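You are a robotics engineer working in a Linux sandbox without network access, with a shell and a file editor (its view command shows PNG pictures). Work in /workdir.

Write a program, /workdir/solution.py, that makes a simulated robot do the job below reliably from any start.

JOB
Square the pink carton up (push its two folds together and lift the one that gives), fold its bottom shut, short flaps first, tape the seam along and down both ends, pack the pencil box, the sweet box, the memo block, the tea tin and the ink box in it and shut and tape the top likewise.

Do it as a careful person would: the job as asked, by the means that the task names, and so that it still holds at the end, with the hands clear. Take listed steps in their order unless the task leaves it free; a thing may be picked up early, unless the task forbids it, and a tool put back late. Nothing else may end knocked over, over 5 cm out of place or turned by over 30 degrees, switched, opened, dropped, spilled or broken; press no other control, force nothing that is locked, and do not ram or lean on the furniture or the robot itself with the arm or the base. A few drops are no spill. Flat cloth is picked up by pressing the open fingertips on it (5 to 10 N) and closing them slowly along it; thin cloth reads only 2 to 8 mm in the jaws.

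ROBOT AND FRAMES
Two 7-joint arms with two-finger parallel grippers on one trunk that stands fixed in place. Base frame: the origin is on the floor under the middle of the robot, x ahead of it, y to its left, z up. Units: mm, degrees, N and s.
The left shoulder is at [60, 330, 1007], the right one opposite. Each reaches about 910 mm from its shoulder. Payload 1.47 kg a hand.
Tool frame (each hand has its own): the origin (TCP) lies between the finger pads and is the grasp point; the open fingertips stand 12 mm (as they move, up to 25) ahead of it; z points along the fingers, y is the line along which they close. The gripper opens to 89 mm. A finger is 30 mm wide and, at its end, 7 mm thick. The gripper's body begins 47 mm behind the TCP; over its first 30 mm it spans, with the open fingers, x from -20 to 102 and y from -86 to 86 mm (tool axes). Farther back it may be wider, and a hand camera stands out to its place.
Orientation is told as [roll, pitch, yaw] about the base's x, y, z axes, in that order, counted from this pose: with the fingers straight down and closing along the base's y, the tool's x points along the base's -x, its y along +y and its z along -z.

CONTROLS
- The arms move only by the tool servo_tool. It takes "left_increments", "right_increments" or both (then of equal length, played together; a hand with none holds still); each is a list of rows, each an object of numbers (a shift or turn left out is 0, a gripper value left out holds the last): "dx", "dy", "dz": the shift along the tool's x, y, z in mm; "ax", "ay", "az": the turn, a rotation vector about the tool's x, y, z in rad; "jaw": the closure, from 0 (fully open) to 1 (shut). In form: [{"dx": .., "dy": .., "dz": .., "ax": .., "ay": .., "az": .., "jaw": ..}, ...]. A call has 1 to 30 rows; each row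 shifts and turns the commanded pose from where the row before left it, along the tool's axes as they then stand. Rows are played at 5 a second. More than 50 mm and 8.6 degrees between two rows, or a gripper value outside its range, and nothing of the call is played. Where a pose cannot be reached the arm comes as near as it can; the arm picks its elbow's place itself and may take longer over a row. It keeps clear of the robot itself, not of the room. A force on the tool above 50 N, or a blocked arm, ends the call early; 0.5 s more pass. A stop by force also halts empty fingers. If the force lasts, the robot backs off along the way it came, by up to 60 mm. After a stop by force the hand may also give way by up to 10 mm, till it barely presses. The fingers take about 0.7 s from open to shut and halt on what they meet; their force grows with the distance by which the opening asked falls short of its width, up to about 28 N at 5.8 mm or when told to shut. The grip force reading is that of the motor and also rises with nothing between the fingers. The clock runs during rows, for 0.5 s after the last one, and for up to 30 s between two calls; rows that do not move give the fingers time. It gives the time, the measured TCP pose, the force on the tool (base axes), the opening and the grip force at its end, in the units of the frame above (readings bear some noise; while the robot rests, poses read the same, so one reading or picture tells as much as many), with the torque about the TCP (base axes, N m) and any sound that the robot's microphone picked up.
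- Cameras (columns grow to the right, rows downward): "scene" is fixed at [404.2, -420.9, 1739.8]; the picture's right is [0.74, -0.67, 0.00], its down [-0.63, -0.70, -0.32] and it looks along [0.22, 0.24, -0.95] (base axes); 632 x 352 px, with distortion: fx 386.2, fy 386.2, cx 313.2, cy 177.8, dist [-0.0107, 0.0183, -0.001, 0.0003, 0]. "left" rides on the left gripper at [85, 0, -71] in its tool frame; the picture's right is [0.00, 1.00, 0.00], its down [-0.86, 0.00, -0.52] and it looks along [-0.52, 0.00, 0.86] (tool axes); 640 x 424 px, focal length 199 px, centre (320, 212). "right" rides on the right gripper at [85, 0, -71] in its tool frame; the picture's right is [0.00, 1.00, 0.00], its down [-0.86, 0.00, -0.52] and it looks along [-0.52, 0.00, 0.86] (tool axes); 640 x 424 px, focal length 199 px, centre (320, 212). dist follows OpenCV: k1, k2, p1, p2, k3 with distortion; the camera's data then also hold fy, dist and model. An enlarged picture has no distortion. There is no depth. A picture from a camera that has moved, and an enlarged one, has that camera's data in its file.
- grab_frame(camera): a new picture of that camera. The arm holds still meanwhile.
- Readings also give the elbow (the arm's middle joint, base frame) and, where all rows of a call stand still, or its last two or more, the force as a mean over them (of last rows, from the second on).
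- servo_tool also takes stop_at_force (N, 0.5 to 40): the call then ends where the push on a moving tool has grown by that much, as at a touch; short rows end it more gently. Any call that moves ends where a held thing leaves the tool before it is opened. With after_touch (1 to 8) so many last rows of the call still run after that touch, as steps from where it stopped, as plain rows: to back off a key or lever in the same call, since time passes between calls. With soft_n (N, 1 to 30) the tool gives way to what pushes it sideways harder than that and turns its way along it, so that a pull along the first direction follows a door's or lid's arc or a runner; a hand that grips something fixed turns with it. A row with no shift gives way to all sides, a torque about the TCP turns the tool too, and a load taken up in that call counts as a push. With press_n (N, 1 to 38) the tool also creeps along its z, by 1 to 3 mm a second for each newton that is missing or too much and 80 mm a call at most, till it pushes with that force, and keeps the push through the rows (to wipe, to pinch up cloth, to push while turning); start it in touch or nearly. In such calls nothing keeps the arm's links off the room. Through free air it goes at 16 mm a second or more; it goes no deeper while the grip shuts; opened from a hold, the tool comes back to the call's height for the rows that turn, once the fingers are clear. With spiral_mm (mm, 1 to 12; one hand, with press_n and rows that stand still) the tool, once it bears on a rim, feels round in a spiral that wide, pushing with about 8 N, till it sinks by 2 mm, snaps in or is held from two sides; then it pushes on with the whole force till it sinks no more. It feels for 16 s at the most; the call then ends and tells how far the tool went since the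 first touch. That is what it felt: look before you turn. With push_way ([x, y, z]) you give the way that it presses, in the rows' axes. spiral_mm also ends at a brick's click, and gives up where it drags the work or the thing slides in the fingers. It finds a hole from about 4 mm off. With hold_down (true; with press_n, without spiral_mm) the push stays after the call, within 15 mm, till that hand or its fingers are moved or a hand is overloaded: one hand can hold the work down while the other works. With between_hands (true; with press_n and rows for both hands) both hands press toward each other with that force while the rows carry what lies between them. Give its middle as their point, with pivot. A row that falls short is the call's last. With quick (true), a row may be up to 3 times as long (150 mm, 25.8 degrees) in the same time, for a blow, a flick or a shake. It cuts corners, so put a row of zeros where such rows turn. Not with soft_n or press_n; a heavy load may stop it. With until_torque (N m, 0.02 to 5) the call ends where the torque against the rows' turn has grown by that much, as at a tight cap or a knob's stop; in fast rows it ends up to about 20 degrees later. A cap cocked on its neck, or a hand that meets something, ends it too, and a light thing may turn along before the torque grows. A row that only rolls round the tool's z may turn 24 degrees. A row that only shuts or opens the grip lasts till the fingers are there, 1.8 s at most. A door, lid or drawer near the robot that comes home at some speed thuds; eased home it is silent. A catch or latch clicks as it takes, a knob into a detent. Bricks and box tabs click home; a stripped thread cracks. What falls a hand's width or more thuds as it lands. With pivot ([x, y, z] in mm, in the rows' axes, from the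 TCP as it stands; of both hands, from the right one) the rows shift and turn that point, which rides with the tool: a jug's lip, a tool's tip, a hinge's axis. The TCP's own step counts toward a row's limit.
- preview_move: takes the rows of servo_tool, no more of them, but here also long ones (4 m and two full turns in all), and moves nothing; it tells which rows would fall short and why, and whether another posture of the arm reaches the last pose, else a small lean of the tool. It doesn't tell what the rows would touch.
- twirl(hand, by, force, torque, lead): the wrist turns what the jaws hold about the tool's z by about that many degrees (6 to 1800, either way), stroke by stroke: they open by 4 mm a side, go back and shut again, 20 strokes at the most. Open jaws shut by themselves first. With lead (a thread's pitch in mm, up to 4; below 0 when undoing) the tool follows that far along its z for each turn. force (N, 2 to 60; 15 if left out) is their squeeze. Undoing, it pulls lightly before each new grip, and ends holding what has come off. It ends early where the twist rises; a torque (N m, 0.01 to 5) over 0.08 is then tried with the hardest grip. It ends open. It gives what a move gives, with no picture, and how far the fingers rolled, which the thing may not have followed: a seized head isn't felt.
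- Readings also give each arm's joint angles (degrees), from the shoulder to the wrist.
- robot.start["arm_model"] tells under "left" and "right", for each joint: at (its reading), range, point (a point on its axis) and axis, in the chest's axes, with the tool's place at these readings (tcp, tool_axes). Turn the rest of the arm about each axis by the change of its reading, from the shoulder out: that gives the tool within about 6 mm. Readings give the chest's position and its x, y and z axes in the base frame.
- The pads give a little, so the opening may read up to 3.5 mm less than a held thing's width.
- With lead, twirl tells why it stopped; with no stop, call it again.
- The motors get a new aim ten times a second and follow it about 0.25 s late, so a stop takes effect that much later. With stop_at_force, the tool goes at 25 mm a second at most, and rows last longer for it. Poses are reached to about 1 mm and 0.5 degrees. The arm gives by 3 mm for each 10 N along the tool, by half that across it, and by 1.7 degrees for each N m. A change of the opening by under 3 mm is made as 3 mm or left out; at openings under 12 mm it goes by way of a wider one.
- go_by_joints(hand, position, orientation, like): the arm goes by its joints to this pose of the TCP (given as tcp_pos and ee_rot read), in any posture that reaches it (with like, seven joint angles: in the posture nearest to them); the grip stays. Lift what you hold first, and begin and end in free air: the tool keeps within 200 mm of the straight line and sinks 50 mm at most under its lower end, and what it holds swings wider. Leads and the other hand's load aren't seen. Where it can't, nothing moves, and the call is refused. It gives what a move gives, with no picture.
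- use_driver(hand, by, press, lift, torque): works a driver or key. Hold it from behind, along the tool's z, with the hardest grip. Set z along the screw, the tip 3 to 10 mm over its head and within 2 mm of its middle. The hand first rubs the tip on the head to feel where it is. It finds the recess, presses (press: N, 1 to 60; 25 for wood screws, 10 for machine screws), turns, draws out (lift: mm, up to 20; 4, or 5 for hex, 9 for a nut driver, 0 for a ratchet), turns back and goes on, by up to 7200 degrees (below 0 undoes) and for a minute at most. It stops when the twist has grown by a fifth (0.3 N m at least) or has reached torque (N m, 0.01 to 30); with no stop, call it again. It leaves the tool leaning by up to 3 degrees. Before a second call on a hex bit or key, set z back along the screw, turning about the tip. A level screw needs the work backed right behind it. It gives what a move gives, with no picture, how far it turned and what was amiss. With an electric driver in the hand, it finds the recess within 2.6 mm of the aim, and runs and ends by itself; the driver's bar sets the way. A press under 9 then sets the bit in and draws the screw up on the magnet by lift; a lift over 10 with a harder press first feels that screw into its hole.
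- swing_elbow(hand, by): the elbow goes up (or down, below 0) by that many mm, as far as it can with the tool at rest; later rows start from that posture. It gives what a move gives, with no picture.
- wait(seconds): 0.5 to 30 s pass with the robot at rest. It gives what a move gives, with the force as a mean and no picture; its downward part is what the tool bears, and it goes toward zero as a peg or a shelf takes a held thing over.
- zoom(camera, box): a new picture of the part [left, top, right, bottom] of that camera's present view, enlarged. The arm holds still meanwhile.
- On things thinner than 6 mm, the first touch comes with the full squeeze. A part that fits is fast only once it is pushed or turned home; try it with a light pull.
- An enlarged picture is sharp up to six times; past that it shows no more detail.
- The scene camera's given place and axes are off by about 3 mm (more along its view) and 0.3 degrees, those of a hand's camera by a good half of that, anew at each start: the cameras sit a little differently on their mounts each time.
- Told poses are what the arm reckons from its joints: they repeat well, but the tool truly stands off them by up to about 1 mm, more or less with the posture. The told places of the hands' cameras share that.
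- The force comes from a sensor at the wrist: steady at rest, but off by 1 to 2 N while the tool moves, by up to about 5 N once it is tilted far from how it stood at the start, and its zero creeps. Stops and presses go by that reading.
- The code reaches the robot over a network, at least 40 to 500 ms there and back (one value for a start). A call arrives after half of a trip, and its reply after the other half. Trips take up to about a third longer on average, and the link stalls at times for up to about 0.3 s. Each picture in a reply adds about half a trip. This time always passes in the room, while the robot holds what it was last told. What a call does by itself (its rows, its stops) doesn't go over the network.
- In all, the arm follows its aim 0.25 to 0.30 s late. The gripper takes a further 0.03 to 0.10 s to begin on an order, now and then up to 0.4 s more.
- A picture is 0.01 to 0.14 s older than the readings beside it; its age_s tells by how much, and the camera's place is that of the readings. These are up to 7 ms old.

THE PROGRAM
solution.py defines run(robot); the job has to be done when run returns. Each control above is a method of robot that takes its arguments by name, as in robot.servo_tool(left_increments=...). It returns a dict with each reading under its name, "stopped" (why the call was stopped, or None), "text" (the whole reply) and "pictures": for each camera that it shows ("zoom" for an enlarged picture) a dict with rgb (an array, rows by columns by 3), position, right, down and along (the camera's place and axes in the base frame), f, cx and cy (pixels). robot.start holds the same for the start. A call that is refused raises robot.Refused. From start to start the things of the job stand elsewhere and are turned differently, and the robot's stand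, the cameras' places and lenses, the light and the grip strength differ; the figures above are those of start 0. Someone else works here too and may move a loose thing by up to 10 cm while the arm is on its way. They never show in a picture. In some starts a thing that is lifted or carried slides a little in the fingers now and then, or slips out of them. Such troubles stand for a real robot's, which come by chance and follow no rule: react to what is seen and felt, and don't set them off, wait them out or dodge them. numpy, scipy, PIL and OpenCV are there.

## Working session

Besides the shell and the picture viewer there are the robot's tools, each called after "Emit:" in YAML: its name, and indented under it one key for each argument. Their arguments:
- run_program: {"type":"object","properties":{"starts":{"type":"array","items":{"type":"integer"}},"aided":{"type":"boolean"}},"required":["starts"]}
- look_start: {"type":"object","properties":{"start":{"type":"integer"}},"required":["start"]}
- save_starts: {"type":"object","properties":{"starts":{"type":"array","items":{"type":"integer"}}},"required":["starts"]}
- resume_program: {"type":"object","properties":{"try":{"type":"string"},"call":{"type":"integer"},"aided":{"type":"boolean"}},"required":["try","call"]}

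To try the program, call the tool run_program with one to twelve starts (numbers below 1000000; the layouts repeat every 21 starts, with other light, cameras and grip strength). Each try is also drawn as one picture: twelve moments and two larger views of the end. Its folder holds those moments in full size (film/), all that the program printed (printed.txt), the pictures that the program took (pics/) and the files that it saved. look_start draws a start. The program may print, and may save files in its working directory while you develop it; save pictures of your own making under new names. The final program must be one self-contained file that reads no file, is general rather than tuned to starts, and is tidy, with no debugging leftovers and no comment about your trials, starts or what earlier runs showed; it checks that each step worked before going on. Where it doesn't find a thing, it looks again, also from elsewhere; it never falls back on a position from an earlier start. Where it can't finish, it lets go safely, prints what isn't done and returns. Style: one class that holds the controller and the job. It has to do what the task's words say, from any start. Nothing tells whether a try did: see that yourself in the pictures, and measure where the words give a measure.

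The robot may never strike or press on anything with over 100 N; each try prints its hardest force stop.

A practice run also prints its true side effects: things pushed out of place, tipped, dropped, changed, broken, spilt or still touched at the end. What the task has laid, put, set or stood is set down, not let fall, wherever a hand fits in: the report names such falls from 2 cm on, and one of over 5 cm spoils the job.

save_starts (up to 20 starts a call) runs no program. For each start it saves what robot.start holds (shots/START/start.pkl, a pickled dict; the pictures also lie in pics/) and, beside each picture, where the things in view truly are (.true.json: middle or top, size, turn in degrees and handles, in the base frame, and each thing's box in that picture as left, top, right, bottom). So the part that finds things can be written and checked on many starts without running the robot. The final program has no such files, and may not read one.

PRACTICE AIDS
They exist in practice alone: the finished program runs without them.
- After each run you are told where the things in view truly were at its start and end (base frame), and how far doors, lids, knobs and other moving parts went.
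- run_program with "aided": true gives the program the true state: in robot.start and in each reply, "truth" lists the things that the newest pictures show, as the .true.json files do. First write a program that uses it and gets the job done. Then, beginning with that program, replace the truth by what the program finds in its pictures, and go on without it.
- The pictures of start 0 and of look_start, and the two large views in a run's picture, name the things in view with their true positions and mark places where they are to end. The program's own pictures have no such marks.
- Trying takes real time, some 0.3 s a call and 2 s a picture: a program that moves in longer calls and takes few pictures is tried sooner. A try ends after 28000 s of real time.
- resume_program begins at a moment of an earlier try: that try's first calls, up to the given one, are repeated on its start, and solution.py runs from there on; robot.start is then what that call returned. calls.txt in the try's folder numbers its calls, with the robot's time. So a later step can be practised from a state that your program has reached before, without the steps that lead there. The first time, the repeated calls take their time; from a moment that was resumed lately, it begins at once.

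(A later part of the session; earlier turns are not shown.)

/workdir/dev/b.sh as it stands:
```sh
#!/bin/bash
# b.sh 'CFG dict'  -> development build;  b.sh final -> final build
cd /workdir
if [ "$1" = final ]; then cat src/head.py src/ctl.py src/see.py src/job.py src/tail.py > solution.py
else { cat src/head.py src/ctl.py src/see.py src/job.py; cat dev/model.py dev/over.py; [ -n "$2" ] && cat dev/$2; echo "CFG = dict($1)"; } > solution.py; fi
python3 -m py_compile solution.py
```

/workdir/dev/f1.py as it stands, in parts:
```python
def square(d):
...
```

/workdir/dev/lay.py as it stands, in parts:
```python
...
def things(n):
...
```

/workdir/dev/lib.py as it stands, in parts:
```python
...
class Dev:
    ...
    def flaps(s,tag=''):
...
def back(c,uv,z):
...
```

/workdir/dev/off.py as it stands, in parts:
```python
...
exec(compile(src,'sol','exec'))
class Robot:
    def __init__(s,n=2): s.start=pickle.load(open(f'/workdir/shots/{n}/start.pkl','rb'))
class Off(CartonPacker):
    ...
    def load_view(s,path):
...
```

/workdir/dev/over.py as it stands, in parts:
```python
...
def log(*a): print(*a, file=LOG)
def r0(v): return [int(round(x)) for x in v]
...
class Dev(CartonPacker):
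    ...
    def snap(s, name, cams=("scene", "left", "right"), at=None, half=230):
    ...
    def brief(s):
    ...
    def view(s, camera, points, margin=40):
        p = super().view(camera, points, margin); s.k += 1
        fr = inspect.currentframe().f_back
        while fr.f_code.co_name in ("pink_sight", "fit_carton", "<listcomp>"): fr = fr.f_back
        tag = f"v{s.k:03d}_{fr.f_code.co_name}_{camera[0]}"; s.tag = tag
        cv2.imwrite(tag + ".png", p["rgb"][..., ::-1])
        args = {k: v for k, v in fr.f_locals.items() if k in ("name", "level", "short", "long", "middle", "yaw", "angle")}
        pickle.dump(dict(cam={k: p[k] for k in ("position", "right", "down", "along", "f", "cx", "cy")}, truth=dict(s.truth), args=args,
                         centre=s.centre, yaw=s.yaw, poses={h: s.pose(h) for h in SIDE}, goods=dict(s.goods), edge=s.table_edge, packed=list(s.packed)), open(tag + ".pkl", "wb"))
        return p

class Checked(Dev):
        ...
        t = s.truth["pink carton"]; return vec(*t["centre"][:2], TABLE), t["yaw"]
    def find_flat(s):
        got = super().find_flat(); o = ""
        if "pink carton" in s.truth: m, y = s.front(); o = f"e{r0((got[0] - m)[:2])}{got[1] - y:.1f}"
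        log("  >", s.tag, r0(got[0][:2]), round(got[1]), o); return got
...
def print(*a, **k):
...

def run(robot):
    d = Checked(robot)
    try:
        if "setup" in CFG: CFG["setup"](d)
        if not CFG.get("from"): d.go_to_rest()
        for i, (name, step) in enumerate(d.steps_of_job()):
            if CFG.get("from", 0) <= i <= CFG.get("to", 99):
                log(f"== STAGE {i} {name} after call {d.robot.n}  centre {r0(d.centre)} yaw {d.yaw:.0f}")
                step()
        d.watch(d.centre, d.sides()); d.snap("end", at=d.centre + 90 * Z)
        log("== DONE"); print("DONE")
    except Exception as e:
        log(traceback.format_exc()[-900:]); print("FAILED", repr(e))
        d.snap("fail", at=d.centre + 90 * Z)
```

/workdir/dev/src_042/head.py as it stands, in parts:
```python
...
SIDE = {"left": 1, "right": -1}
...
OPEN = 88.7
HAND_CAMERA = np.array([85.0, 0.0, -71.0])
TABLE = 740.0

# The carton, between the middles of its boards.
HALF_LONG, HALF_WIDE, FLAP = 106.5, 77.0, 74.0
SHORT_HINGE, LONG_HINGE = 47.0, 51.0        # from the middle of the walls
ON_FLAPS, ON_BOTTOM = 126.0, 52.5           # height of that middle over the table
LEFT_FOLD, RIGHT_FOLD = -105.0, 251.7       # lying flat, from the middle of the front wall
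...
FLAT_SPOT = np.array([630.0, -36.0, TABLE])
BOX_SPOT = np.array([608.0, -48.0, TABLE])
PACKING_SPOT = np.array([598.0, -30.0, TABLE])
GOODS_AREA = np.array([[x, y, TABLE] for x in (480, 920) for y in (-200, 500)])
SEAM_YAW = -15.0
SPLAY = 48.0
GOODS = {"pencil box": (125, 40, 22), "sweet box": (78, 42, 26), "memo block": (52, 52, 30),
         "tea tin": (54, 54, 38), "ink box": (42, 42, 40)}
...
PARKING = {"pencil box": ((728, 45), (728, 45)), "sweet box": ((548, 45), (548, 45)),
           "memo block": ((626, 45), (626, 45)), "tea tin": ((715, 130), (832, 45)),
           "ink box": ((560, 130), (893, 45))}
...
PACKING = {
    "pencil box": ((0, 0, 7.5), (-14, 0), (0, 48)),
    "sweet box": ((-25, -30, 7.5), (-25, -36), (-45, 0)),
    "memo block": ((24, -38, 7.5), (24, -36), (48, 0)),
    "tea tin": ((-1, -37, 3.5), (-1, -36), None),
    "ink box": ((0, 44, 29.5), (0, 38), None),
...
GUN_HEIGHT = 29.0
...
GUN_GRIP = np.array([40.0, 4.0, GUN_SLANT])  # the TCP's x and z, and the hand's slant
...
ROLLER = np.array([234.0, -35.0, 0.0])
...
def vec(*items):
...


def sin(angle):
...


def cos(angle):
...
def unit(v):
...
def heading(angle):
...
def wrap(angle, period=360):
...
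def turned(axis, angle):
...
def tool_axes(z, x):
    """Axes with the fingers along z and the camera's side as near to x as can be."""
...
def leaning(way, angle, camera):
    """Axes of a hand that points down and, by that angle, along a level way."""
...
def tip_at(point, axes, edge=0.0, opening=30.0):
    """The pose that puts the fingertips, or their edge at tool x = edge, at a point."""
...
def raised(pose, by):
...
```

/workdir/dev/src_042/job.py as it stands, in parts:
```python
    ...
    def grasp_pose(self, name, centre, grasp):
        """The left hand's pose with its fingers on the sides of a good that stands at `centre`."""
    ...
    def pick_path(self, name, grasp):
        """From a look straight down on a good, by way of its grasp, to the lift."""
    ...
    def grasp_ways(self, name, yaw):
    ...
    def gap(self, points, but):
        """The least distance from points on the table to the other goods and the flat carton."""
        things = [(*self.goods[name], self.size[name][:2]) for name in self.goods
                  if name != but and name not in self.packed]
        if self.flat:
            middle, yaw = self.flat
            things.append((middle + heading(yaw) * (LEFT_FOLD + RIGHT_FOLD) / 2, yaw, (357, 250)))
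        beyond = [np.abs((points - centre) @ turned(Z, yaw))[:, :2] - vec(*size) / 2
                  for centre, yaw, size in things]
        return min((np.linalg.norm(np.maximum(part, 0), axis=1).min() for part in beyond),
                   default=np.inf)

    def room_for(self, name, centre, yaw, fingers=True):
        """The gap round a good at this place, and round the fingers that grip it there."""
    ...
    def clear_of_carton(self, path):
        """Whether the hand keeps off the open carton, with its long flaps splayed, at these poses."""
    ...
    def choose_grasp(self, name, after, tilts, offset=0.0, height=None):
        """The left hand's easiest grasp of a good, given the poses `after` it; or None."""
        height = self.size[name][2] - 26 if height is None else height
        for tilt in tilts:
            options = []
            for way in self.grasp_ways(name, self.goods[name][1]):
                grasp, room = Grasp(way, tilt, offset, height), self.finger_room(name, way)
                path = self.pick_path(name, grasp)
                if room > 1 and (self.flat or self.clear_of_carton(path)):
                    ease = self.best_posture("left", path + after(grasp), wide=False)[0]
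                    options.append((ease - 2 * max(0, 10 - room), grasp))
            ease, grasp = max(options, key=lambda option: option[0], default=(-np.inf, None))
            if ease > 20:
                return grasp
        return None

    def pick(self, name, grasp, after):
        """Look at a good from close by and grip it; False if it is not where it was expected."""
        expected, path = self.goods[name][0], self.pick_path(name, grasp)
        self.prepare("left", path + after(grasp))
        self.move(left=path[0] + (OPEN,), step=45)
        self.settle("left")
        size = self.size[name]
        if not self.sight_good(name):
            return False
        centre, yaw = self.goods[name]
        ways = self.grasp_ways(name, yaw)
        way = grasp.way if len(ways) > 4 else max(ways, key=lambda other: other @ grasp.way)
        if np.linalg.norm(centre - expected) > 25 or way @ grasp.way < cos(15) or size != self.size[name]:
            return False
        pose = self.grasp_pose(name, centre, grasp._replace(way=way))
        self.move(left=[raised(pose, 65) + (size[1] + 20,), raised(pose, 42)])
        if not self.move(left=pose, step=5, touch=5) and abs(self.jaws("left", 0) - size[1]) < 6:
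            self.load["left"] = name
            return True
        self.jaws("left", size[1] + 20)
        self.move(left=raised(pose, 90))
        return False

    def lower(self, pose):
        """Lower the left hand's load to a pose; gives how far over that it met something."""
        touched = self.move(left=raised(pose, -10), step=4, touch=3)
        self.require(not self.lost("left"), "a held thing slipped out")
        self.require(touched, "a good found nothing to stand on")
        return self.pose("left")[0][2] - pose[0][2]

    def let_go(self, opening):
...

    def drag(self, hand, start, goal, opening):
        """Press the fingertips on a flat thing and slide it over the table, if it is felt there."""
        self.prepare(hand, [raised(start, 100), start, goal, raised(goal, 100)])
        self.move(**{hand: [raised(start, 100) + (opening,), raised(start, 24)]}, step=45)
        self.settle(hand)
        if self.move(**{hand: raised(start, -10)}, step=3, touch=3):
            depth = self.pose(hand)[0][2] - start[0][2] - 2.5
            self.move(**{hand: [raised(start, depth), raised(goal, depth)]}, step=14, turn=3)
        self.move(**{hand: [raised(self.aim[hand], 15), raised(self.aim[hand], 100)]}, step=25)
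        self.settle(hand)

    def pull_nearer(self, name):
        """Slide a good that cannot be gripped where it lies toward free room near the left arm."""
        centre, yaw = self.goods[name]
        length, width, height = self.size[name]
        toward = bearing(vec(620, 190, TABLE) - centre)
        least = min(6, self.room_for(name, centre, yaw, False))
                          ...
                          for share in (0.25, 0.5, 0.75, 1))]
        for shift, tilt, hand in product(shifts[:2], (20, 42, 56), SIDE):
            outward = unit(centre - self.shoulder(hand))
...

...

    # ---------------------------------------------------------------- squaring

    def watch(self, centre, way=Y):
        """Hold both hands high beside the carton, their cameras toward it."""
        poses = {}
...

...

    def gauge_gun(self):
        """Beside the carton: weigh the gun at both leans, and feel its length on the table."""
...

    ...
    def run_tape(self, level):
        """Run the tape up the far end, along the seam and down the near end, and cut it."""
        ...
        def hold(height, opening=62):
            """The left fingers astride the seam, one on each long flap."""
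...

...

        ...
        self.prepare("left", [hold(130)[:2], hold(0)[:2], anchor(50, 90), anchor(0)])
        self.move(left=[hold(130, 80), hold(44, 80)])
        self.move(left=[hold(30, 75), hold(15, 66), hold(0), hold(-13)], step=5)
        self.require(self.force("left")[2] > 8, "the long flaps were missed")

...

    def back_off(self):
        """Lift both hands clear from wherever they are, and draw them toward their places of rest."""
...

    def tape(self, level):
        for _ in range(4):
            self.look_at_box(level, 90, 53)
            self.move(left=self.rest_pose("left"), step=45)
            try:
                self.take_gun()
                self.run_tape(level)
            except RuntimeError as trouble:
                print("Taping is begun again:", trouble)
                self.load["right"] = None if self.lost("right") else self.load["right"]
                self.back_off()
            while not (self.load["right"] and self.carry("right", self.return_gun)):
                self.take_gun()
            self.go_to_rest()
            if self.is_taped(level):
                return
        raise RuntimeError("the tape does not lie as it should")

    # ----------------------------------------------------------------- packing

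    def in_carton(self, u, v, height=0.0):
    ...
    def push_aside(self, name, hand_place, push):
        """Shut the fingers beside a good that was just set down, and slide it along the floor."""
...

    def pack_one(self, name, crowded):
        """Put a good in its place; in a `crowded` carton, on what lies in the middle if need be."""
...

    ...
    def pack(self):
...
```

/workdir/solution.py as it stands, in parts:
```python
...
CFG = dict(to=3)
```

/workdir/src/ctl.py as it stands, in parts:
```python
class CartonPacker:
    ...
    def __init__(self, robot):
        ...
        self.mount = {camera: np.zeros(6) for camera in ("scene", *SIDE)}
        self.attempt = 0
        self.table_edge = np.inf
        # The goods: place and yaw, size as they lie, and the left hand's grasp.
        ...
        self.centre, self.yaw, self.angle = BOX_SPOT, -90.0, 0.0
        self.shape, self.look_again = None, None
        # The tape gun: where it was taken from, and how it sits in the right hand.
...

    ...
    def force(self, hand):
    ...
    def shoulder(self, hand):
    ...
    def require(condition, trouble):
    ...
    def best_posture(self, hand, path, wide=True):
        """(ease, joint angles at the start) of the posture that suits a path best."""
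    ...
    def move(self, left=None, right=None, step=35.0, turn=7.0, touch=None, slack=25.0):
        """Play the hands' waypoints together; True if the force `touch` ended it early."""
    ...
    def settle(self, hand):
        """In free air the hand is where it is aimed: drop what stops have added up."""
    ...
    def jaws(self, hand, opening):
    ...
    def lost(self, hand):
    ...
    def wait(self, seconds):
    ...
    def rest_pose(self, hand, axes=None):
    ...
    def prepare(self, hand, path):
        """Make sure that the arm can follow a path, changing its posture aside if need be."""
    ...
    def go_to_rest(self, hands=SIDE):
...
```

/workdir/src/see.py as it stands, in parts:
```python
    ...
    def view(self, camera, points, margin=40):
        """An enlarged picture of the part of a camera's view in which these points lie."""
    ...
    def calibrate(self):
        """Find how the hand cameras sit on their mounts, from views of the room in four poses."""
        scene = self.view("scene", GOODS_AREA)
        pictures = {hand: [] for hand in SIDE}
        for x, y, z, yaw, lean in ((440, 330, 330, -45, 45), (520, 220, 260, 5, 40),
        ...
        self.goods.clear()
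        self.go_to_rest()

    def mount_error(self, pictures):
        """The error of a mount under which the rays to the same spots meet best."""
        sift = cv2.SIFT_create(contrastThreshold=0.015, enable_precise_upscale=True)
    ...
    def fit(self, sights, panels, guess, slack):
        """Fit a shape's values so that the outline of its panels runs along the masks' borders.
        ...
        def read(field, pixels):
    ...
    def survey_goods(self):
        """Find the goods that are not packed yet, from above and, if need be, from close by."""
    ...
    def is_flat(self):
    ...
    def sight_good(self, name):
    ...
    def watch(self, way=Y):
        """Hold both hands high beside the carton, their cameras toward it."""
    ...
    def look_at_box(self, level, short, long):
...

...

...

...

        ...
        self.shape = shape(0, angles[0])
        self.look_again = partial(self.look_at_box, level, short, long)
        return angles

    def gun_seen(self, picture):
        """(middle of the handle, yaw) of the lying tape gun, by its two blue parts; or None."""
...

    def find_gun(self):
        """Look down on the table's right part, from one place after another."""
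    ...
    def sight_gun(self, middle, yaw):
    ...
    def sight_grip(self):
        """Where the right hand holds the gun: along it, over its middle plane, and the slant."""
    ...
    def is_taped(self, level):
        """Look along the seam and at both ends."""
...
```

```bash
cd /workdir && python3 - <<'EOF'
def sub(s, old, new, count=1):
    assert s.count(old) >= 1, old
    return s.replace(old, new, count)
def cut(s, a, b, new):
    i = s.index(a); j = s.index(b, i) if b else len(s)
    return s[:i] + new + s[j:]

p='src/see.py'; s=open(p).read()
s=sub(s,'''        self.look_again = partial(self.look_at_box, level, short, long)
        return angles''','''        self.flaps, self.look_again = angles, partial(self.look_at_box, level, short, long)
        return angles''')
open(p,'w').write(s)
p='src/ctl.py'; s=open(p).read()
s=sub(s,"self.shape, self.look_again = None, None","self.flaps, self.shape, self.look_again = None, None, None")
open(p,'w').write(s)

p='src/job.py'; s=open(p).read()
s=sub(s,'''        if self.flat:
            middle, yaw = self.flat
            things.append((middle + heading(yaw) * (LEFT_FOLD + RIGHT_FOLD) / 2, yaw, (357, 250)))''','''        if self.is_flat():
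            things.append((self.centre + heading(self.yaw) * (LEFT_FOLD + RIGHT_FOLD) / 2,
                           self.yaw, (RIGHT_FOLD - LEFT_FOLD, 2 * (LONG_HINGE + FLAP))))''')
s=sub(s,"(self.flat or self.clear_of_carton(path))","(self.is_flat() or self.clear_of_carton(path))")
s=cut(s,'    def pick(self, name, grasp, after):','    def drag(self','''    def pick(self, name, grasp, after):
        """Look at a good from close by and, if it lies as expected, grip it."""
        expected, size, path = self.goods[name][0], self.size[name], self.pick_path(name, grasp)
        self.prepare("left", path + after(grasp))
        self.move(left=path[0] + (OPEN,), step=45)
        self.settle("left")
        self.require(self.sight_good(name), f"the {name} is not seen")
        centre, yaw = self.goods[name]
        ways = self.grasp_ways(name, yaw)
        way = grasp.way if len(ways) > 4 else max(ways, key=lambda other: other @ grasp.way)
        self.require(np.linalg.norm(centre - expected) < 25 and way @ grasp.way > cos(15)
                     and size == self.size[name], f"the {name} lies otherwise than thought")
        pose = self.grasp_pose(name, centre, grasp._replace(way=way))
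        self.move(left=[raised(pose, 65) + (size[1] + 20,), raised(pose, 42)])
        self.require(not self.move(left=pose, step=5, touch=5), "the fingers met something")
        self.require(abs(self.jaws("left", 0) - size[1]) < 6, f"the {name} was missed")
        self.load["left"], self.grasp = name, grasp

    def lower(self, pose):
        """Lower the left hand's load to a pose; gives how far over that it met something."""
        touched = self.move(left=raised(pose, -10), step=4, touch=3)
        self.require(not self.lost("left"), "a held thing slipped out")
        self.require(touched, "a good found nothing to stand on")
        return self.pose("left")[0][2] - pose[0][2]

    def let_go(self, hand, opening):
        self.load[hand] = None
        self.jaws(hand, opening)

''')
s=cut(s,'        for shift, tilt, hand in product(shifts[:2]','    # ---------------------------------------------------------------- squaring','''        frame = turned(Z, yaw)
        for rim, shift, tilt, hand in product((width / 2, 6), shifts[:2], (20, 42, 58), SIDE):
            limit = vec(length / 2 - rim, width / 2 - rim, 0)
            point = centre + frame @ np.clip((self.shoulder(hand) - centre) @ frame, -limit, limit)
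            outward = unit(point - self.shoulder(hand))
            start = tip_at(point + height * Z, leaning(outward, tilt, outward), -16)
            goal = start[0] + shift, start[1]
            ease = self.best_posture(hand, [raised(start, 100), start, goal], wide=False)[0]
            if ease > (10 if rim > 6 else -100):
                return self.drag(hand, start, goal, 22 if rim > 6 else 0)
        raise RuntimeError(f"the {name} is out of reach")

    def parking_spot(self, name):
        x, inset = PARKING[name][int(self.table_edge < 305)]
        return vec(x, self.table_edge - inset, TABLE)

    def spots_at_hand(self):
        """Spots beside the carton at which the left hand can grip from straight above."""
        return [vec(x, self.table_edge - inset, TABLE) for inset, x in product((45, 130), (640, 560, 710))
                if self.table_edge - inset > 170]

    def stand_at(self, spot):
        """Stand the good in the left hand on a spot, lengthwise along the table's left edge."""
        name, (position, axes) = self.load["left"], self.aim["left"]
        pose = self.grasp_pose(name, spot, self.grasp._replace(way=X))
        height = max(position[2] - pose[0][2], 60)
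        self.move(left=[(vec(*position[:2], pose[0][2] + height), axes), raised(pose, height),
                        raised(pose, 44)], step=25)
        self.require(self.lower(pose) < 15, "something is in the way")
        self.let_go("left", self.size[name][1] + 20)
        self.goods[name] = spot, 0.0
        self.move(left=raised(pose, 100))

    def park(self, name, spots):
        """Move a good to the first of some spots that is free and in reach, else slide it nearer."""
        for spot in spots:
            def after(grasp):
                pose = self.grasp_pose(name, spot, grasp._replace(way=X))
                return [raised(pose, 60), pose]

            if np.linalg.norm(spot - self.goods[name][0]) > 16 and self.room_for(name, spot, 0) > 5:
                if grasp := self.choose_grasp(name, after, (0, 15, 28, 42, -20)):
                    self.pick(name, grasp, after)
                    return self.stand_at(spot)
        self.pull_nearer(name)
        self.survey_goods()

    def clear_table(self):
        """Move the goods out of the way of the carton and the hands."""
        self.find_flat()
        self.survey_goods()
        tries = dict.fromkeys(GOODS, 0)
        by_the_way = [vec(x, y, TABLE) for y in (110, 40, 180) for x in (680, 580)]
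        while waiting := [name for name in GOODS
                          if np.linalg.norm(self.goods[name][0] - self.parking_spot(name)) > 16]:
            name = min(waiting, key=lambda name: (
                np.linalg.norm(self.goods[name][0] - self.shoulder("left")) + 100 * tries[name]
                + 400 * (self.room_for(name, self.parking_spot(name), 0) <= 5)))
            tries[name] += 1
            self.require(tries[name] < 7, f"the {name} could not be moved aside")
            self.park(name, [self.parking_spot(name)] + by_the_way)

''')
s=cut(s,'    def watch(self, centre, way=Y):','    def gauge_gun(self):','''    def close_in(self, **ways):
        """Go the last stretch to the carton by feel, and make sure that nobody has moved it."""
        touched = self.move(**ways, step=15, touch=8)
        self.require(not touched and self.still_there(), "the carton is not where it was seen")

    def bring_flat_carton(self):
        """Slide the flat carton to the working place."""
        def fingers(point, yaw):
            return tip_at(point + 105 * heading(yaw) + 9 * Z, tool_axes(-Z, heading(yaw + 90)),
                          opening=OPEN)

        for _ in range(6):
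            self.go_to_rest()
            self.find_flat()
            if np.linalg.norm(self.centre - FLAT_SPOT) < 20 and abs(self.yaw + 90) < 7:
                return self.look_at_tube(2)
            self.drag("right", fingers(self.centre, self.yaw), fingers(FLAT_SPOT, -90), OPEN)
        raise RuntimeError("the flat carton could not be brought within reach")

    def fold_pose(self, angle, squeeze, lift, across=0.0):
        """The right fingers at the right fold of the carton, when that is open by `angle`."""
        along = heading(self.yaw)
        point = (self.centre + along * (RIGHT_FOLD - squeeze - 150 * (1 - cos(angle)))
                 + Z * (lift + 150 * (sin(angle) - sin(2))) + across * np.cross(Z, along))
        return tip_at(point, tool_axes(-Z, along), -16, 44)

    def push_folds(self, height):
        """Push the two folds together, and lift the right one from that height over the table."""
        along, right = heading(self.yaw), self.fold_pose

        def left(squeeze, lift, lean=2):
            point = self.centre + along * (LEFT_FOLD + squeeze) + Z * (lift + 32 * (sin(lean) - sin(2)))
            return tip_at(point, leaning(along, lean, -along), -16, 44)

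        self.move(left=[left(-30, 200) + (44,), left(-12, 70), left(-12, 25)],
                  right=[right(2, -30, 200) + (44,), right(2, -12, 70), right(2, -12, 25)])
        self.close_in(left=left(-12, 8), right=right(2, -12, 8))
        self.require(self.move(left=left(-12, -6), step=1.5, touch=2), "the table was not felt")
        low = self.pose("left")[0][2] - left(0, 0)[0][2] + 0.8
        self.require(self.move(right=right(2, -12, -6), step=1.5, touch=2), "the table was not felt")
        high = self.pose("right")[0][2] - right(2, 0, 0)[0][2] + height
        plan = ((2, -8), (2, 8), (4, 12), (4, 26), (7, 25), (10, 22), (15, 16), (22, 11), (32, 8))
        self.move(left=[left(squeeze, low) for _, squeeze in plan],
                  right=[right(angle, squeeze, high - max(0, angle - 15) / 6)
                         for angle, squeeze in plan], step=4)
        if abs(self.force("left") @ along) < 14:
            # The fold has given way.
            plan = ((45, 4, 2), (55, 3, 2), (66, 2, 10), (77, 2, 18), (87, 2, 24))
            lefts = [left(squeeze + 1, low, lean) for _, squeeze, lean in plan]
            rights = [right(angle, squeeze, high - 3 - angle / 22) for angle, squeeze, _ in plan]
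            self.move(left=lefts, right=rights, step=6)
            self.wait(7)
            self.move(left=lefts[::-1] + [left(0, low)] * 2,
                      right=[right(angle, squeeze, high - 6) for angle, squeeze in
                             ((82, 0), (77, 0), (66, 0), (55, 0), (45, -2), (35, -5), (25, -12))],
                      step=8)
            self.angle = 31.0
        self.move(left=[left(-14, low + 2), left(-20, 200)],
                  right=[right(25, -25, high), right(25, -35, 160)], step=20)

    def open_tube(self):
        if self.is_flat():
            self.bring_flat_carton()
            self.push_folds((7.5, 9.5, 6.0)[self.attempt % 3])
            self.look_at_tube(self.angle)
        self.require(not self.is_flat(), "the carton did not open")

    def square_up(self):
        """Pin the lowest flap and bend the carton well past square, so that it stays square."""
        along = heading(self.yaw)
        across = np.cross(Z, along)
        pinning = leaning(across, 65, Z)

        def pin(back, lift):
            return tip_at(self.centre + 20 * along - back * across + lift * Z, pinning, -16, 35)

        def wall(angle):
            point = (self.centre + along * (105 + 133 * cos(angle)) - 20 * across
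                     + Z * (1.5 + 133 * sin(angle)))
            return tip_at(point, tool_axes(-Z, along), -16, 44)

        def fold(angle, squeeze=0, lift=-14):
            return self.fold_pose(angle, squeeze, lift, -20)

        entry = [(self.centre - 190 * along - 230 * across + 260 * Z, pinning), pin(215, 110),
                 pin(180, 35), pin(170, 14), pin(112, 11)]
        self.prepare("left", entry)
        self.move(left=[entry[0] + (35,)] + entry[1:3], right=[fold(20, -25, 150) + (44,), fold(20, -20, 60)])
        self.close_in(left=entry[3:], right=[fold(20, -18, 35), fold(20, -14)])
        self.require(self.move(left=pin(112, -8), step=3, touch=4), "the flap was not felt")
        self.move(left=raised(self.pose("left"), -14))
        self.move(right=[fold(angle) for angle in range(20, 86, 5)]
                  + [wall(angle) for angle in range(95, 136, 5)], step=10)
        self.wait(8)
        self.move(right=[wall(angle) for angle in range(130, 89, -10)]
                  + [fold(angle, -3) for angle in (80, 70, 60)] + [fold(60, -30, 127)], step=15)
        self.move(left=[pin(112, 13), pin(200, 30), entry[1], entry[0]], step=25)
        self.look_at_tube(90)
        self.require(self.angle > 70, "the carton does not stay square")

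    # ---------------------------------------------------------- turning it over

    def roll_over(self, start, goal, ways, half, rolls, swing):
        """Clamp the carton between both hands and roll it about the line between them.

        `start` and `goal` are that line's middle, `ways` its yaws, `swing` its top height.
        """
        def pose(hand, share, gap, height):
            line = heading(ways[0] + (ways[1] - ways[0]) * share)
            out = SIDE[hand] * line
            axes = turned(line, rolls[0] + (rolls[1] - rolls[0]) * share) @ leaning(-out, 60, Z)
            middle = start + (goal - start) * share
            return tip_at(vec(*middle[:2], height) + out * (half + gap), axes, 16, 45)

        top = TABLE + swing
        arc = [(0, start[2] + 20), (0.15, top - 8), (0.3, top), (0.5, top + 2), (0.7, top),
               (0.85, top - 8), (1, goal[2] + 15), (1, goal[2] + 2)]
        for hand in SIDE:
            self.prepare(hand, [pose(hand, 0, 110, TABLE + 280), pose(hand, 0, 50, start[2])]
                         + [pose(hand, share, 0, height) for share, height in arc]
                         + [pose(hand, 1, 110, TABLE + 280)])
        self.move(**{hand: [pose(hand, 0, 110, TABLE + 280) + (53,), pose(hand, 0, 95, start[2] + 50)]
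                     for hand in SIDE})
        self.close_in(**{hand: pose(hand, 0, 25, start[2]) for hand in SIDE})
        self.move(**{hand: pose(hand, 0, -8, start[2]) for hand in SIDE}, step=5)
        squeeze = (self.force("left") - self.force("right")) @ heading(ways[0]) / 2
        self.require(squeeze > 4, "the carton is not between the hands")
        self.move(**{hand: [pose(hand, share, -8, height) for share, height in arc]
                     for hand in SIDE}, step=10, turn=4)
        self.move(**{hand: pose(hand, 1, 6, goal[2] + 2) for hand in SIDE}, step=4)
        self.move(**{hand: [pose(hand, 1, 40, goal[2] + 2), pose(hand, 1, 110, TABLE + 280)]
                     for hand in SIDE})

    def stand_bottom_up(self):
        middle = self.centre + heading(self.yaw) * 75 * cos(self.angle) + HALF_WIDE * Z
        self.roll_over(middle, BOX_SPOT + ON_FLAPS * Z, (self.yaw + 180, 90), HALF_LONG + 1.5,
                       (-40, 50), 160)
        self.centre, self.yaw = BOX_SPOT, -90.0
        self.look_at_box(ON_FLAPS, 0, 0)

    def tip_on_end(self):
        self.roll_over(self.centre + ON_FLAPS * Z, BOX_SPOT + (HALF_LONG + 1.5) * Z,
                       (self.yaw + 90, 90), HALF_WIDE + 1.5, (-62, 28), 176)
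        self.centre, self.yaw = BOX_SPOT, 0.0
        self.look_at_end()

    def stand_upright(self):
        # The hands clamp near the walls' upper edge, so that they stay well over the table.
        start = self.centre + (HALF_LONG + 1.5) * Z - 28 * heading(self.yaw)
        self.roll_over(start, PACKING_SPOT + (ON_BOTTOM + 28) * Z, (self.yaw + 90, 90),
                       HALF_WIDE + 1.5, (-62, 28), 148)
        self.centre, self.yaw = PACKING_SPOT, 0.0
        self.look_at_box(ON_BOTTOM, 0, 0)

    # ------------------------------------------------------------------- flaps

    def sides(self):
        """The way from the carton to the left hand: the normal of its walls that is nearest y."""
        return heading(90 + wrap(self.yaw, 90))

    def stands_at(self, spot, yaw):
        return np.linalg.norm(self.centre - spot) < 25 and abs(self.yaw - yaw) < 7

    def flap_pose(self, hand, half, hinge, angle, lean, gap=0.0, radius=52.0, face=1):
        """Fingertips on the outer (1) or inner (-1) face of the flap on that hand's side."""
        out = SIDE[hand] * self.sides()
        axes = leaning(-out, lean, out)
        board, normal = Z * cos(angle) - out * sin(angle), out * cos(angle) + Z * sin(angle)
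        clear = 1.5 + gap + 16 * abs(axes[:, 0] @ normal)
        point = self.centre + half * out + hinge * Z + radius * board + face * clear * normal
        return tip_at(point, axes)

    def swing_to(self, spot, yaw, level):
        """Pinch the long flap on the near or right side and slide the carton round by it."""
        def pinch(share, back=0):
            out = heading(self.yaw + (yaw - self.yaw) * share - 90)
            board = Z * cos(self.flaps[3]) - out * sin(self.flaps[3])
            centre = self.centre + (spot - self.centre) * share
            point = centre + HALF_WIDE * out + (level + LONG_HINGE) * Z + (54 + back) * board
            return point, tool_axes(-board, np.cross(Z, out))

        if self.stands_at(spot, yaw):
            return
        arc = [pinch(share) for share in np.linspace(0, 1, 12)]
        entry, leave = raised(pinch(0, 60), 40), raised(pinch(1, 60), 40)
        self.prepare("right", [entry] + arc + [leave])
        self.move(left=self.rest_pose("left"), right=[entry + (50,), pinch(0, 60)], step=45)
        self.close_in(right=arc[0])
        self.require(1.5 < self.jaws("right", 0) < 8, "the flap was missed")
        self.move(right=arc, step=12, turn=5)
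        self.jaws("right", 44)
        self.move(right=[pinch(1, 60), leave], step=25)
        self.centre, self.yaw = spot, yaw
        self.look_again()
        self.require(self.stands_at(spot, yaw), "the carton did not follow the hand")

    def fold_short_flaps(self, level, splay):
        """Card keeps three fifths of a bend, so the flaps are bent far into the carton."""
        def pose(hand, angle, gap=0, radius=52):
            return self.flap_pose(hand, HALF_LONG, level + SHORT_HINGE, angle,
                                  np.interp(angle, (100, 150), (25, 10)), gap, radius)

        self.swing_to(BOX_SPOT, -90.0, level)
        self.move(**{hand: pose(hand, 0, 50, 120) + (18,) for hand in SIDE})
        self.close_in(**{hand: pose(hand, 0, 20) for hand in SIDE})
        self.move(**{hand: [pose(hand, angle) for angle in range(0, 151, 10)] for hand in SIDE},
                  step=10)
        self.wait(7)
        self.move(**{hand: [pose(hand, angle) for angle in range(140, 59, -20)]
                     + [pose(hand, 50, 70)] for hand in SIDE}, step=18)
        self.require(self.look_at_box(level, 90, -splay)[::2].min() > 70, "a short flap stands up")

    def fold_long_flaps(self, level, splay):
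        """These cannot be bent past shut, so they spring back part of the way till they are taped."""
        def pose(hand, angle, gap=0, radius=50):
            # A flap that leans out is met at its edge, and by the fingers' side.
            radius += np.interp(angle, (-50, -30), (12, 0))
            return self.flap_pose(hand, HALF_WIDE, level + LONG_HINGE, angle,
                                  np.interp(angle, (-30, 0), (45, 30)), gap, radius)

        self.swing_to(BOX_SPOT, SEAM_YAW, level)
        self.move(**{hand: raised(pose(hand, -splay, 25), 70) + (44,) for hand in SIDE})
        self.close_in(**{hand: pose(hand, -splay, 25) for hand in SIDE})
        self.move(**{hand: [pose(hand, angle) for angle in np.linspace(-splay, 90, 14)]
                     + [pose(hand, 90, -8)] for hand in SIDE}, step=8)
        self.wait(4)
        self.move(**{hand: [pose(hand, angle) for angle in (80, 65, 50, 35)] + [pose(hand, 35, 50)]
                     for hand in SIDE}, step=12)
        self.require(self.look_at_box(level, 90, 53)[1::2].min() > 40, "a long flap stands up")

    def splay_long_flaps(self):
        """Bend the long top flaps outward, to make room for the hand."""
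        def pose(hand, angle, gap=0, radius=55):
            return self.flap_pose(hand, HALF_WIDE, ON_BOTTOM + LONG_HINGE, angle, 20, gap, radius, -1)

        self.swing_to(PACKING_SPOT, 0.0, ON_BOTTOM)
        self.move(**{hand: [pose(hand, 0, -20, 130) + (44,), pose(hand, 0, 12, 100)] for hand in SIDE})
        self.close_in(**{hand: pose(hand, 0, 12) for hand in SIDE})
        self.move(**{hand: [pose(hand, angle) for angle in np.linspace(0, -SPLAY / 0.6, 10)]
                     for hand in SIDE}, step=10)
        self.wait(6)
        self.move(**{hand: [pose(hand, angle) for angle in (-65, -50, -35)] + [pose(hand, -35, 0, 130)]
                     for hand in SIDE}, step=15)
        self.require(self.look_at_box(ON_BOTTOM, 0, -SPLAY)[1::2].max() < -28, "a long flap stands up")

    # ------------------------------------------------------------------ taping

    @staticmethod
    def gun_grip(frame, origin, grip):
        """The hand's pose on the handle of a gun that has these axes and origin."""
        return origin + frame @ vec(grip[0], 0, grip[1]), frame @ leaning(X, grip[2], X)

    def gun_axes(self, lean):
        """The gun's axes over the seam, its handle leaning toward the robot's end."""
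        travel = -heading(self.yaw)
        head, side = -Z * cos(lean) - travel * sin(lean), np.cross(Z, travel)
        return np.column_stack([head, np.cross(side, head), side])

    def roller_at(self, point, lean):
        """The hand's pose that puts the roller at a point."""
        frame = self.gun_axes(lean)
        return self.gun_grip(frame, point - frame @ ROLLER, self.grip)

    def lying_grip(self, middle, yaw):
        return self.gun_grip(turned(Z, yaw), middle + GUN_HEIGHT * Z, self.grip)

    def take_gun(self):
        self.grip = GUN_GRIP
        for _ in range(4):
            found = self.find_gun()
            for _ in range(3):
                above = raised(self.lying_grip(*found), 140)
                self.prepare("right", [above, raised(above, -140)])
                self.move(right=above, step=45)
                self.settle("right")
                expected, found = found, self.sight_gun(*found)
                if found is None or np.linalg.norm(found[0] - expected[0]) < 25:
                    break
            if found is None:
                continue
            grip = self.lying_grip(*found)
            self.move(right=[raised(grip, 70) + (49,), raised(grip, 55)])
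            if not self.move(right=grip, step=5, touch=6) and 17 < self.jaws("right", 0) < 27:
                seen = self.sight_grip()
                if seen is not None and np.abs(seen - GUN_GRIP).max() < 7:
                    self.load["right"] = "tape gun"
                    self.grip_error = seen - GUN_GRIP
                    self.gun_home = self.gun_home or found
                    self.move(right=[raised(grip, 20), raised(grip, 130)], step=22)
                    return
            self.jaws("right", 49)
            self.move(right=raised(grip, 140))
        raise RuntimeError("the tape gun could not be taken")

    def check_grip(self):
        """Follow the gun as it slides in the fingers; it must still be held well."""
        seen = self.sight_grip()
        self.require(seen is not None, "the tape gun is not seen in the hand")
        self.grip = seen - self.grip_error
        self.require((np.abs(self.grip - GUN_GRIP) < (14, 8, 7)).all(), "the tape gun has slid")

    def return_gun(self):
        self.move(right=raised(self.lying_grip(*self.gun_home), 130), step=25)
        seen = self.sight_grip()
        self.grip = self.grip if seen is None else seen - self.grip_error
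        grip = self.lying_grip(*self.gun_home)
        self.move(right=[raised(grip, 130), raised(grip, 25)], step=22)
        self.move(right=raised(grip, -4), step=3, touch=5)
        self.require(not self.lost("right"), "a held thing slipped out")
        self.let_go("right", 49)
        self.gun_home = None
        self.move(right=[raised(grip, 60), raised(grip, 200)])

    def seam(self, level, k, height, across=0.0):
        """A point by its place along the seam toward the robot, over the top, and to the left."""
        return (self.centre - k * heading(self.yaw) + across * heading(self.yaw + 90)
                + (level + LONG_HINGE + 1.5 + height) * Z)

''')
s=sub(s,'''        self.move(left=[hold(130, 80), hold(44, 80)])
''','''        self.move(left=[hold(130, 80), hold(75, 80)])
        self.close_in(left=hold(44, 80))
''')
s=cut(s,'    def back_off(self):','    # ----------------------------------------------------------------- packing','''    def tape(self, level):
        if self.attempt and self.is_taped(level):
            return
        if not self.stands_at(BOX_SPOT, SEAM_YAW):
            height = max(level, ON_BOTTOM + 28)
            self.roll_over(self.centre + height * Z, BOX_SPOT + height * Z,
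                           (self.yaw + 90, SEAM_YAW + 90), HALF_WIDE + 1.5, (0, 0), height + 24)
            self.centre, self.yaw = BOX_SPOT, SEAM_YAW
            self.look_again()
        self.move(left=self.rest_pose("left"), step=45)
        self.take_gun()
        self.run_tape(level)
        self.return_gun()
        self.go_to_rest()
        self.require(self.is_taped(level), "the tape does not lie as it should")

''')
s=cut(s,'    def pack_one(self, name, crowded):',None,'''    def pack(self, name):
        """Put a good in its place; if that is taken time and again, on what lies in the middle."""
        place, hand_place, push = PACKING[name]
        self.swing_to(PACKING_SPOT, 0.0, ON_BOTTOM)
        self.go_to_rest(["right"])
        # The camera stands out from the hand, toward the side of the carton that has room for it.
        side = (1, 0) if name == "pencil box" else (0, -np.sign(hand_place[1]))
        way = self.in_carton(*side) - self.centre
        offset = np.subtract(hand_place, place[:2]) @ side

        def after(grasp):
            pose = self.grasp_pose(name, self.in_carton(*place), grasp._replace(way=way))
            over = raised(pose, 178 - place[2])
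            return [(over[0] + (200 - hand_place[1]) * heading(self.yaw + 90), over[1]), over, pose]

        if self.attempt:
            self.survey_goods()
        for _ in range(4):
            if name in self.packed:
                return
            height = max(self.size[name][2] - 26, 20 * abs(side[1]) - place[2])
            if grasp := self.choose_grasp(name, after, (0,), offset, height):
                break
            self.park(name, self.spots_at_hand())
        self.require(grasp, f"the {name} cannot be gripped from above")
        self.pick(name, grasp, after)
        beside, over, pose = after(grasp)
        self.move(left=[raised(self.aim["left"], 60), beside, over], step=30)
        self.require(self.still_there(), "the carton is not where it was seen")
        self.move(left=raised(pose, 130 - place[2]), step=16)
        early, room = self.lower(pose), 12
        if early > room and self.attempt > 1:
            pose = pose[0] - place[0] * heading(self.yaw), pose[1]
            self.move(left=[over, raised(pose, 130 - place[2])], step=16)
            early, room, push = self.lower(pose), 97 - place[2] - self.size[name][2], None
        self.require(early <= room, "something is in the way")
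        self.let_go("left", self.size[name][1] + 7)
        self.packed.append(name)
        if push:
            self.push_aside(name, hand_place, push)
        self.move(left=[raised(self.aim["left"], 30), over, raised(over, 40)], step=15)
        self.look_again()

    # ----------------------------------------------------------------- the job

    def steps_of_job(self):
        def shut(end, level, splay):
            return [(f"fold the {end}'s short flaps", partial(self.fold_short_flaps, level, splay)),
                    (f"fold the {end}'s long flaps", partial(self.fold_long_flaps, level, splay)),
                    (f"tape the {end}", partial(self.tape, level))]

        return [("check the cameras", self.calibrate),
                ("move the goods aside", self.clear_table),
                ("open the carton", self.open_tube),
                ("square the carton up", self.square_up),
                ("stand it bottom up", self.stand_bottom_up),
                *shut("bottom", ON_FLAPS, 0),
                ("tip it on one end", self.tip_on_end),
                ("stand it upright", self.stand_upright),
                ("bend the long top flaps out", self.splay_long_flaps),
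                *[(f"pack the {name}", partial(self.pack, name)) for name in GOODS],
                *shut("top", ON_BOTTOM, SPLAY)]

    def back_off(self, hand):
        """Lift a hand clear from wherever it is, and draw it to its own side of the table."""
        position, axes = self.pose(hand)
        if self.load[hand] is None or self.lost(hand):
            self.let_go(hand, self.opening(hand) + 12)
        elif self.load[hand] == "tape gun":
            frame = axes @ leaning(X, self.grip[2], X).T
            roller = position + frame @ (ROLLER - self.grip[0] * X)
            position = position + 15 * unit((roller - self.centre) * (1, 1, 0))
        height = max(position[2] + 60, TABLE + 280)
        for point in (position, vec(*position[:2], height), vec(570, 255 * SIDE[hand] - 75, height)):
            with suppress(RuntimeError):
                self.move(**{hand: (point, axes)}, step=20, slack=80)

    def empty_hands(self):
        """Get clear, stand a held good on a free spot, and put the tape gun back."""
        for hand in SIDE:
            self.back_off(hand)
        if name := self.load["left"]:
            spots = [self.goods[name][0]] + self.spots_at_hand()
            free = [spot for spot in spots if self.room_for(name, spot, 0) > 5] or spots
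            self.stand_at(free[self.attempt // 2 % len(free)])
        if self.gun_home:
            if not self.load["right"]:
                self.take_gun()
            self.return_gun()
        self.go_to_rest()

    def persist(self, name, step):
        """Run a step, which checks its own result, and begin it anew after a mishap."""
        for attempt in range(ATTEMPTS):
            self.attempt = attempt
            try:
                if attempt:
                    self.empty_hands()
                    if self.look_again:
                        self.look_again()
                step()
                return True
            except self.troubles as trouble:
                print(f"Attempt {attempt + 1} to {name} failed: {trouble}")
        return False

    def give_up(self):
        """Leave nothing in the hands; what cannot be put back is set down where it is held."""
        with suppress(*self.troubles):
            self.empty_hands()
        for hand in SIDE:
            if self.load[hand]:
                position, axes = self.pose(hand)
                with suppress(*self.troubles):
                    self.move(**{hand: (vec(*position[:2], TABLE), axes)}, step=10, touch=4)
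                    self.let_go(hand, OPEN)

    def work(self):
        todo = self.steps_of_job()
        while todo and self.persist(*todo[0]):
            todo.pop(0)
        if todo:
            self.give_up()
            print("Not done:", "; ".join(name for name, _ in todo))
        with suppress(*self.troubles):
            self.go_to_rest()
''')
open(p,'w').write(s)

p='src/ctl.py'; s=open(p).read()
s=sub(s,"        self.attempt = 0\n","        self.attempt, self.troubles = 0, (RuntimeError, ValueError, robot.Refused)\n")
open(p,'w').write(s)
p='src/head.py'; s=open(p).read()
s=sub(s,"TABLE = 740.0\n","TABLE = 740.0\nATTEMPTS = 7\n")
open(p,'w').write(s)
p='src/see.py'; s=open(p).read()
s=sub(s,'''        scene = self.view("scene", GOODS_AREA)
        pictures = {hand''','''        self.go_to_rest()
        self.mount["scene"] = np.zeros(6)
        scene = self.view("scene", GOODS_AREA)
        pictures = {hand''')
open(p,'w').write(s)

p='dev/over.py'; s=open(p).read()
s=sub(s,'''while fr.f_code.co_name in ("pink_sight", "fit_carton", "<listcomp>")''','''while fr.f_code.co_name in ("pink_sight", "fit_carton", "<listcomp>")''')
s=cut(s,'    def find_flat(s):','    def gun_seen','''    def fit(s, *a):
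        got = super().fit(*a); s.agreement = got[1]; return got
    def find_flat(s):
        super().find_flat(); o = ""
        if "pink carton" in s.truth: m, y = s.front(); o = f"e{r0((s.centre - m)[:2])}{s.yaw - y:.1f}"
        log("  >", s.tag, r0(s.centre[:2]), round(s.yaw), o)
    def look_at_tube(s, *a):
        super().look_at_tube(*a); o = ""
        if "pink carton" in s.truth: m, y = s.front(); o = f"e{r0((s.centre - m)[:2])}{s.yaw - y:.1f} {s.angle - s.truth['pink carton left wall']['now']:.1f}"
        log("  >", s.tag, r0(s.centre[:2]), round(s.yaw), "tube", round(s.angle), o, f"q{s.agreement:.2f}")
    def look_at_end(s):
        super().look_at_end(); log("  >", s.tag, r0(s.centre[:2]), round(s.yaw), s.brief()[:50], f"q{s.agreement:.2f}")
    def still_there(s):
        got = super().still_there()
        if not got: log("  >", s.tag, "MOVED", s.brief())
        return got
    def look_at_box(s, *a):
        got = super().look_at_box(*a); o = ""
        if "pink carton" in s.truth:
            front, y = s.front(); yaw = s.yaw + wrap(y - s.yaw, 180); n = heading(yaw + 90); c = front + HALF_WIDE * n * np.sign(n @ (s.centre - front))
            o = f"e{r0((s.centre - c)[:2])}{s.yaw - yaw:.1f} " + s.brief()[s.brief().find("B["):]
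        log("  >", s.tag, r0(s.centre[:2]), round(s.yaw), r0(got), o, f"q{s.agreement:.2f}")
        if s.packed and s.truth:
            T = s.truth; log("    in:", *[f"{n[:3]}{r0((T[n]['centre'] - s.centre) @ turned(Z, s.yaw))}{wrap(T[n]['yaw'] - s.yaw, 180):.0f}" + f"tilt{T[n]['tilt']:.0f}" * (T[n]["tilt"] > 3) for n in s.packed if n in T])
        return got
    def persist(s, name, step):
        i = [n for n, _ in s.steps_of_job()].index(name)
        if not CFG.get("from", 0) <= i <= CFG.get("to", 99): return True
        log(f"== STAGE {i} {name} after call {s.robot.n} centre {r0(s.centre[:2])} yaw {s.yaw:.0f}")
        def logged():
            try: step()
            except Exception:
                log("  at", *[f"{f.name}:{f.lineno}" for f in traceback.extract_tb(sys.exc_info()[2])[1:-1]])
                if s.attempt < 3: s.snap("fail", at=s.centre + 90 * Z)
                raise
        return super().persist(name, logged)
''')
s=cut(s,'        if not CFG.get("from"): d.go_to_rest()',None,'''        d.work()
        d.watch(d.sides()); d.snap("end", at=d.centre + 90 * Z)
        log("== END")
    except Exception as e:
        log(traceback.format_exc()[-900:]); print("CRASHED", repr(e))
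''')
s=sub(s,'''centre=s.centre, yaw=s.yaw, poses={h: s.pose(h) for h in SIDE}, goods=dict(s.goods), edge''','''shape=s.shape, centre=s.centre, yaw=s.yaw, poses={h: s.pose(h) for h in SIDE}, goods=dict(s.goods), edge''')
open(p,'w').write(s)
EOF
dev/b.sh '' && python3 -m pyflakes solution.py 2>/dev/null | head; grep -n "self.flat\b\|self.carry\|sight_box\|sight_tube\|pack_one" src/*.py
cat > dev/t3.py <<'EOF'
exec(open('/workdir/dev/off.py').read())
d='/workdir/runs/041_start2'
for k,level,short,long in ((22,126,90,0),(22,126,0,0),(25,126,90,0),(25,126,0,0),(28,126,90,53),(31,126,90,53),(31,126,90,90),(40,126,90,90),(49,52.5,0,-48),(52,52.5,0,-48),(52,52.5,0,0),(66,52.5,90,-48),(69,52.5,90,-48),(72,52.5,90,53),(83,52.5,90,90),(96,52.5,90,90)):
    o=Off();fs=[glob.glob(f'{d}/v{k+i:03d}_*.png')[0] for i in range(3)];D=[o.load_view(f) for f in fs]
    o.pics={{'s':'scene','l':'left','r':'right'}[f[-5]]:x['pic'] for f,x in zip(fs,D)};x=D[0];T=D[2]['truth']
    o.centre,o.yaw,o.table_edge=x['centre'],x['yaw'],x['edge'];t0=time.time()
    a=o.look_at_box(level,short,long);end='bottom' if level>100 else 'top'
    print(k,short,long,r0(a),[round(T[f'pink carton {w} {end} flap']['now']) for w in('left','right','front','back')],f'{time.time()-t0:.1f}s',o.still_there())
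EOF
python3 dev/t3.py
```

```text
Traceback (most recent call last):
  File "/workdir/dev/t3.py", line 4, in <module>
    o=Off();fs=[glob.glob(f'{d}/v{k+i:03d}_*.png')[0] for i in range(3)];D=[o.load_view(f) for f in fs]
  File "<string>", line 8, in __init__
  File "sol", line 212, in __init__
AttributeError: 'Robot' object has no attribute 'Refused'
```

```bash
cd /workdir && sed -i 's/^class Robot:/class Robot:\n    Refused=KeyError/' dev/off.py && python3 dev/t3.py
```

```text
22 90 0 [2, 2, 2, 1] [0, 0, 0, 0] 0.5s True
22 0 0 [2, 2, -1, 0] [0, 0, 0, 0] 0.3s True
25 90 0 [90, 0, 90, 1] [85, 88, 0, 0] 0.3s True
25 0 0 [74, 0, 67, 1] [85, 88, 0, 0] 0.3s True
28 90 53 [90, 2, 90, -2] [85, 88, 0, 0] 0.3s True
31 90 53 [90, 52, 90, 53] [87, 88, 52, 52] 0.3s True
31 90 90 [90, 52, 90, 53] [87, 88, 52, 52] 0.3s True
40 90 90 [90, 90, 90, 87] [90, 90, 90, 90] 0.3s True
49 0 -48 [2, 2, 1, 2] [0, 0, 0, 1] 0.3s True
52 0 -48 [0, -46, 0, -46] [0, 0, -42, -44] 0.3s True
52 0 0 [0, -46, 0, -46] [0, 0, -42, -44] 0.3s True
66 90 -48 [2, -42, 2, -42] [0, 0, -42, -44] 0.3s True
69 90 -48 [90, -43, 90, -42] [87, 86, -42, -44] 0.3s True
72 90 53 [90, -46, 90, -46] [87, 86, -42, -44] 0.3s True
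83 90 90 [90, 50, 90, 50] [87, 87, 52, 51] 0.3s True
96 90 90 [90, 89, 90, 89] [90, 90, 90, 90] 0.3s True
```

```bash
cd /workdir; dev/b.sh ''
```

```text
(no output)
```

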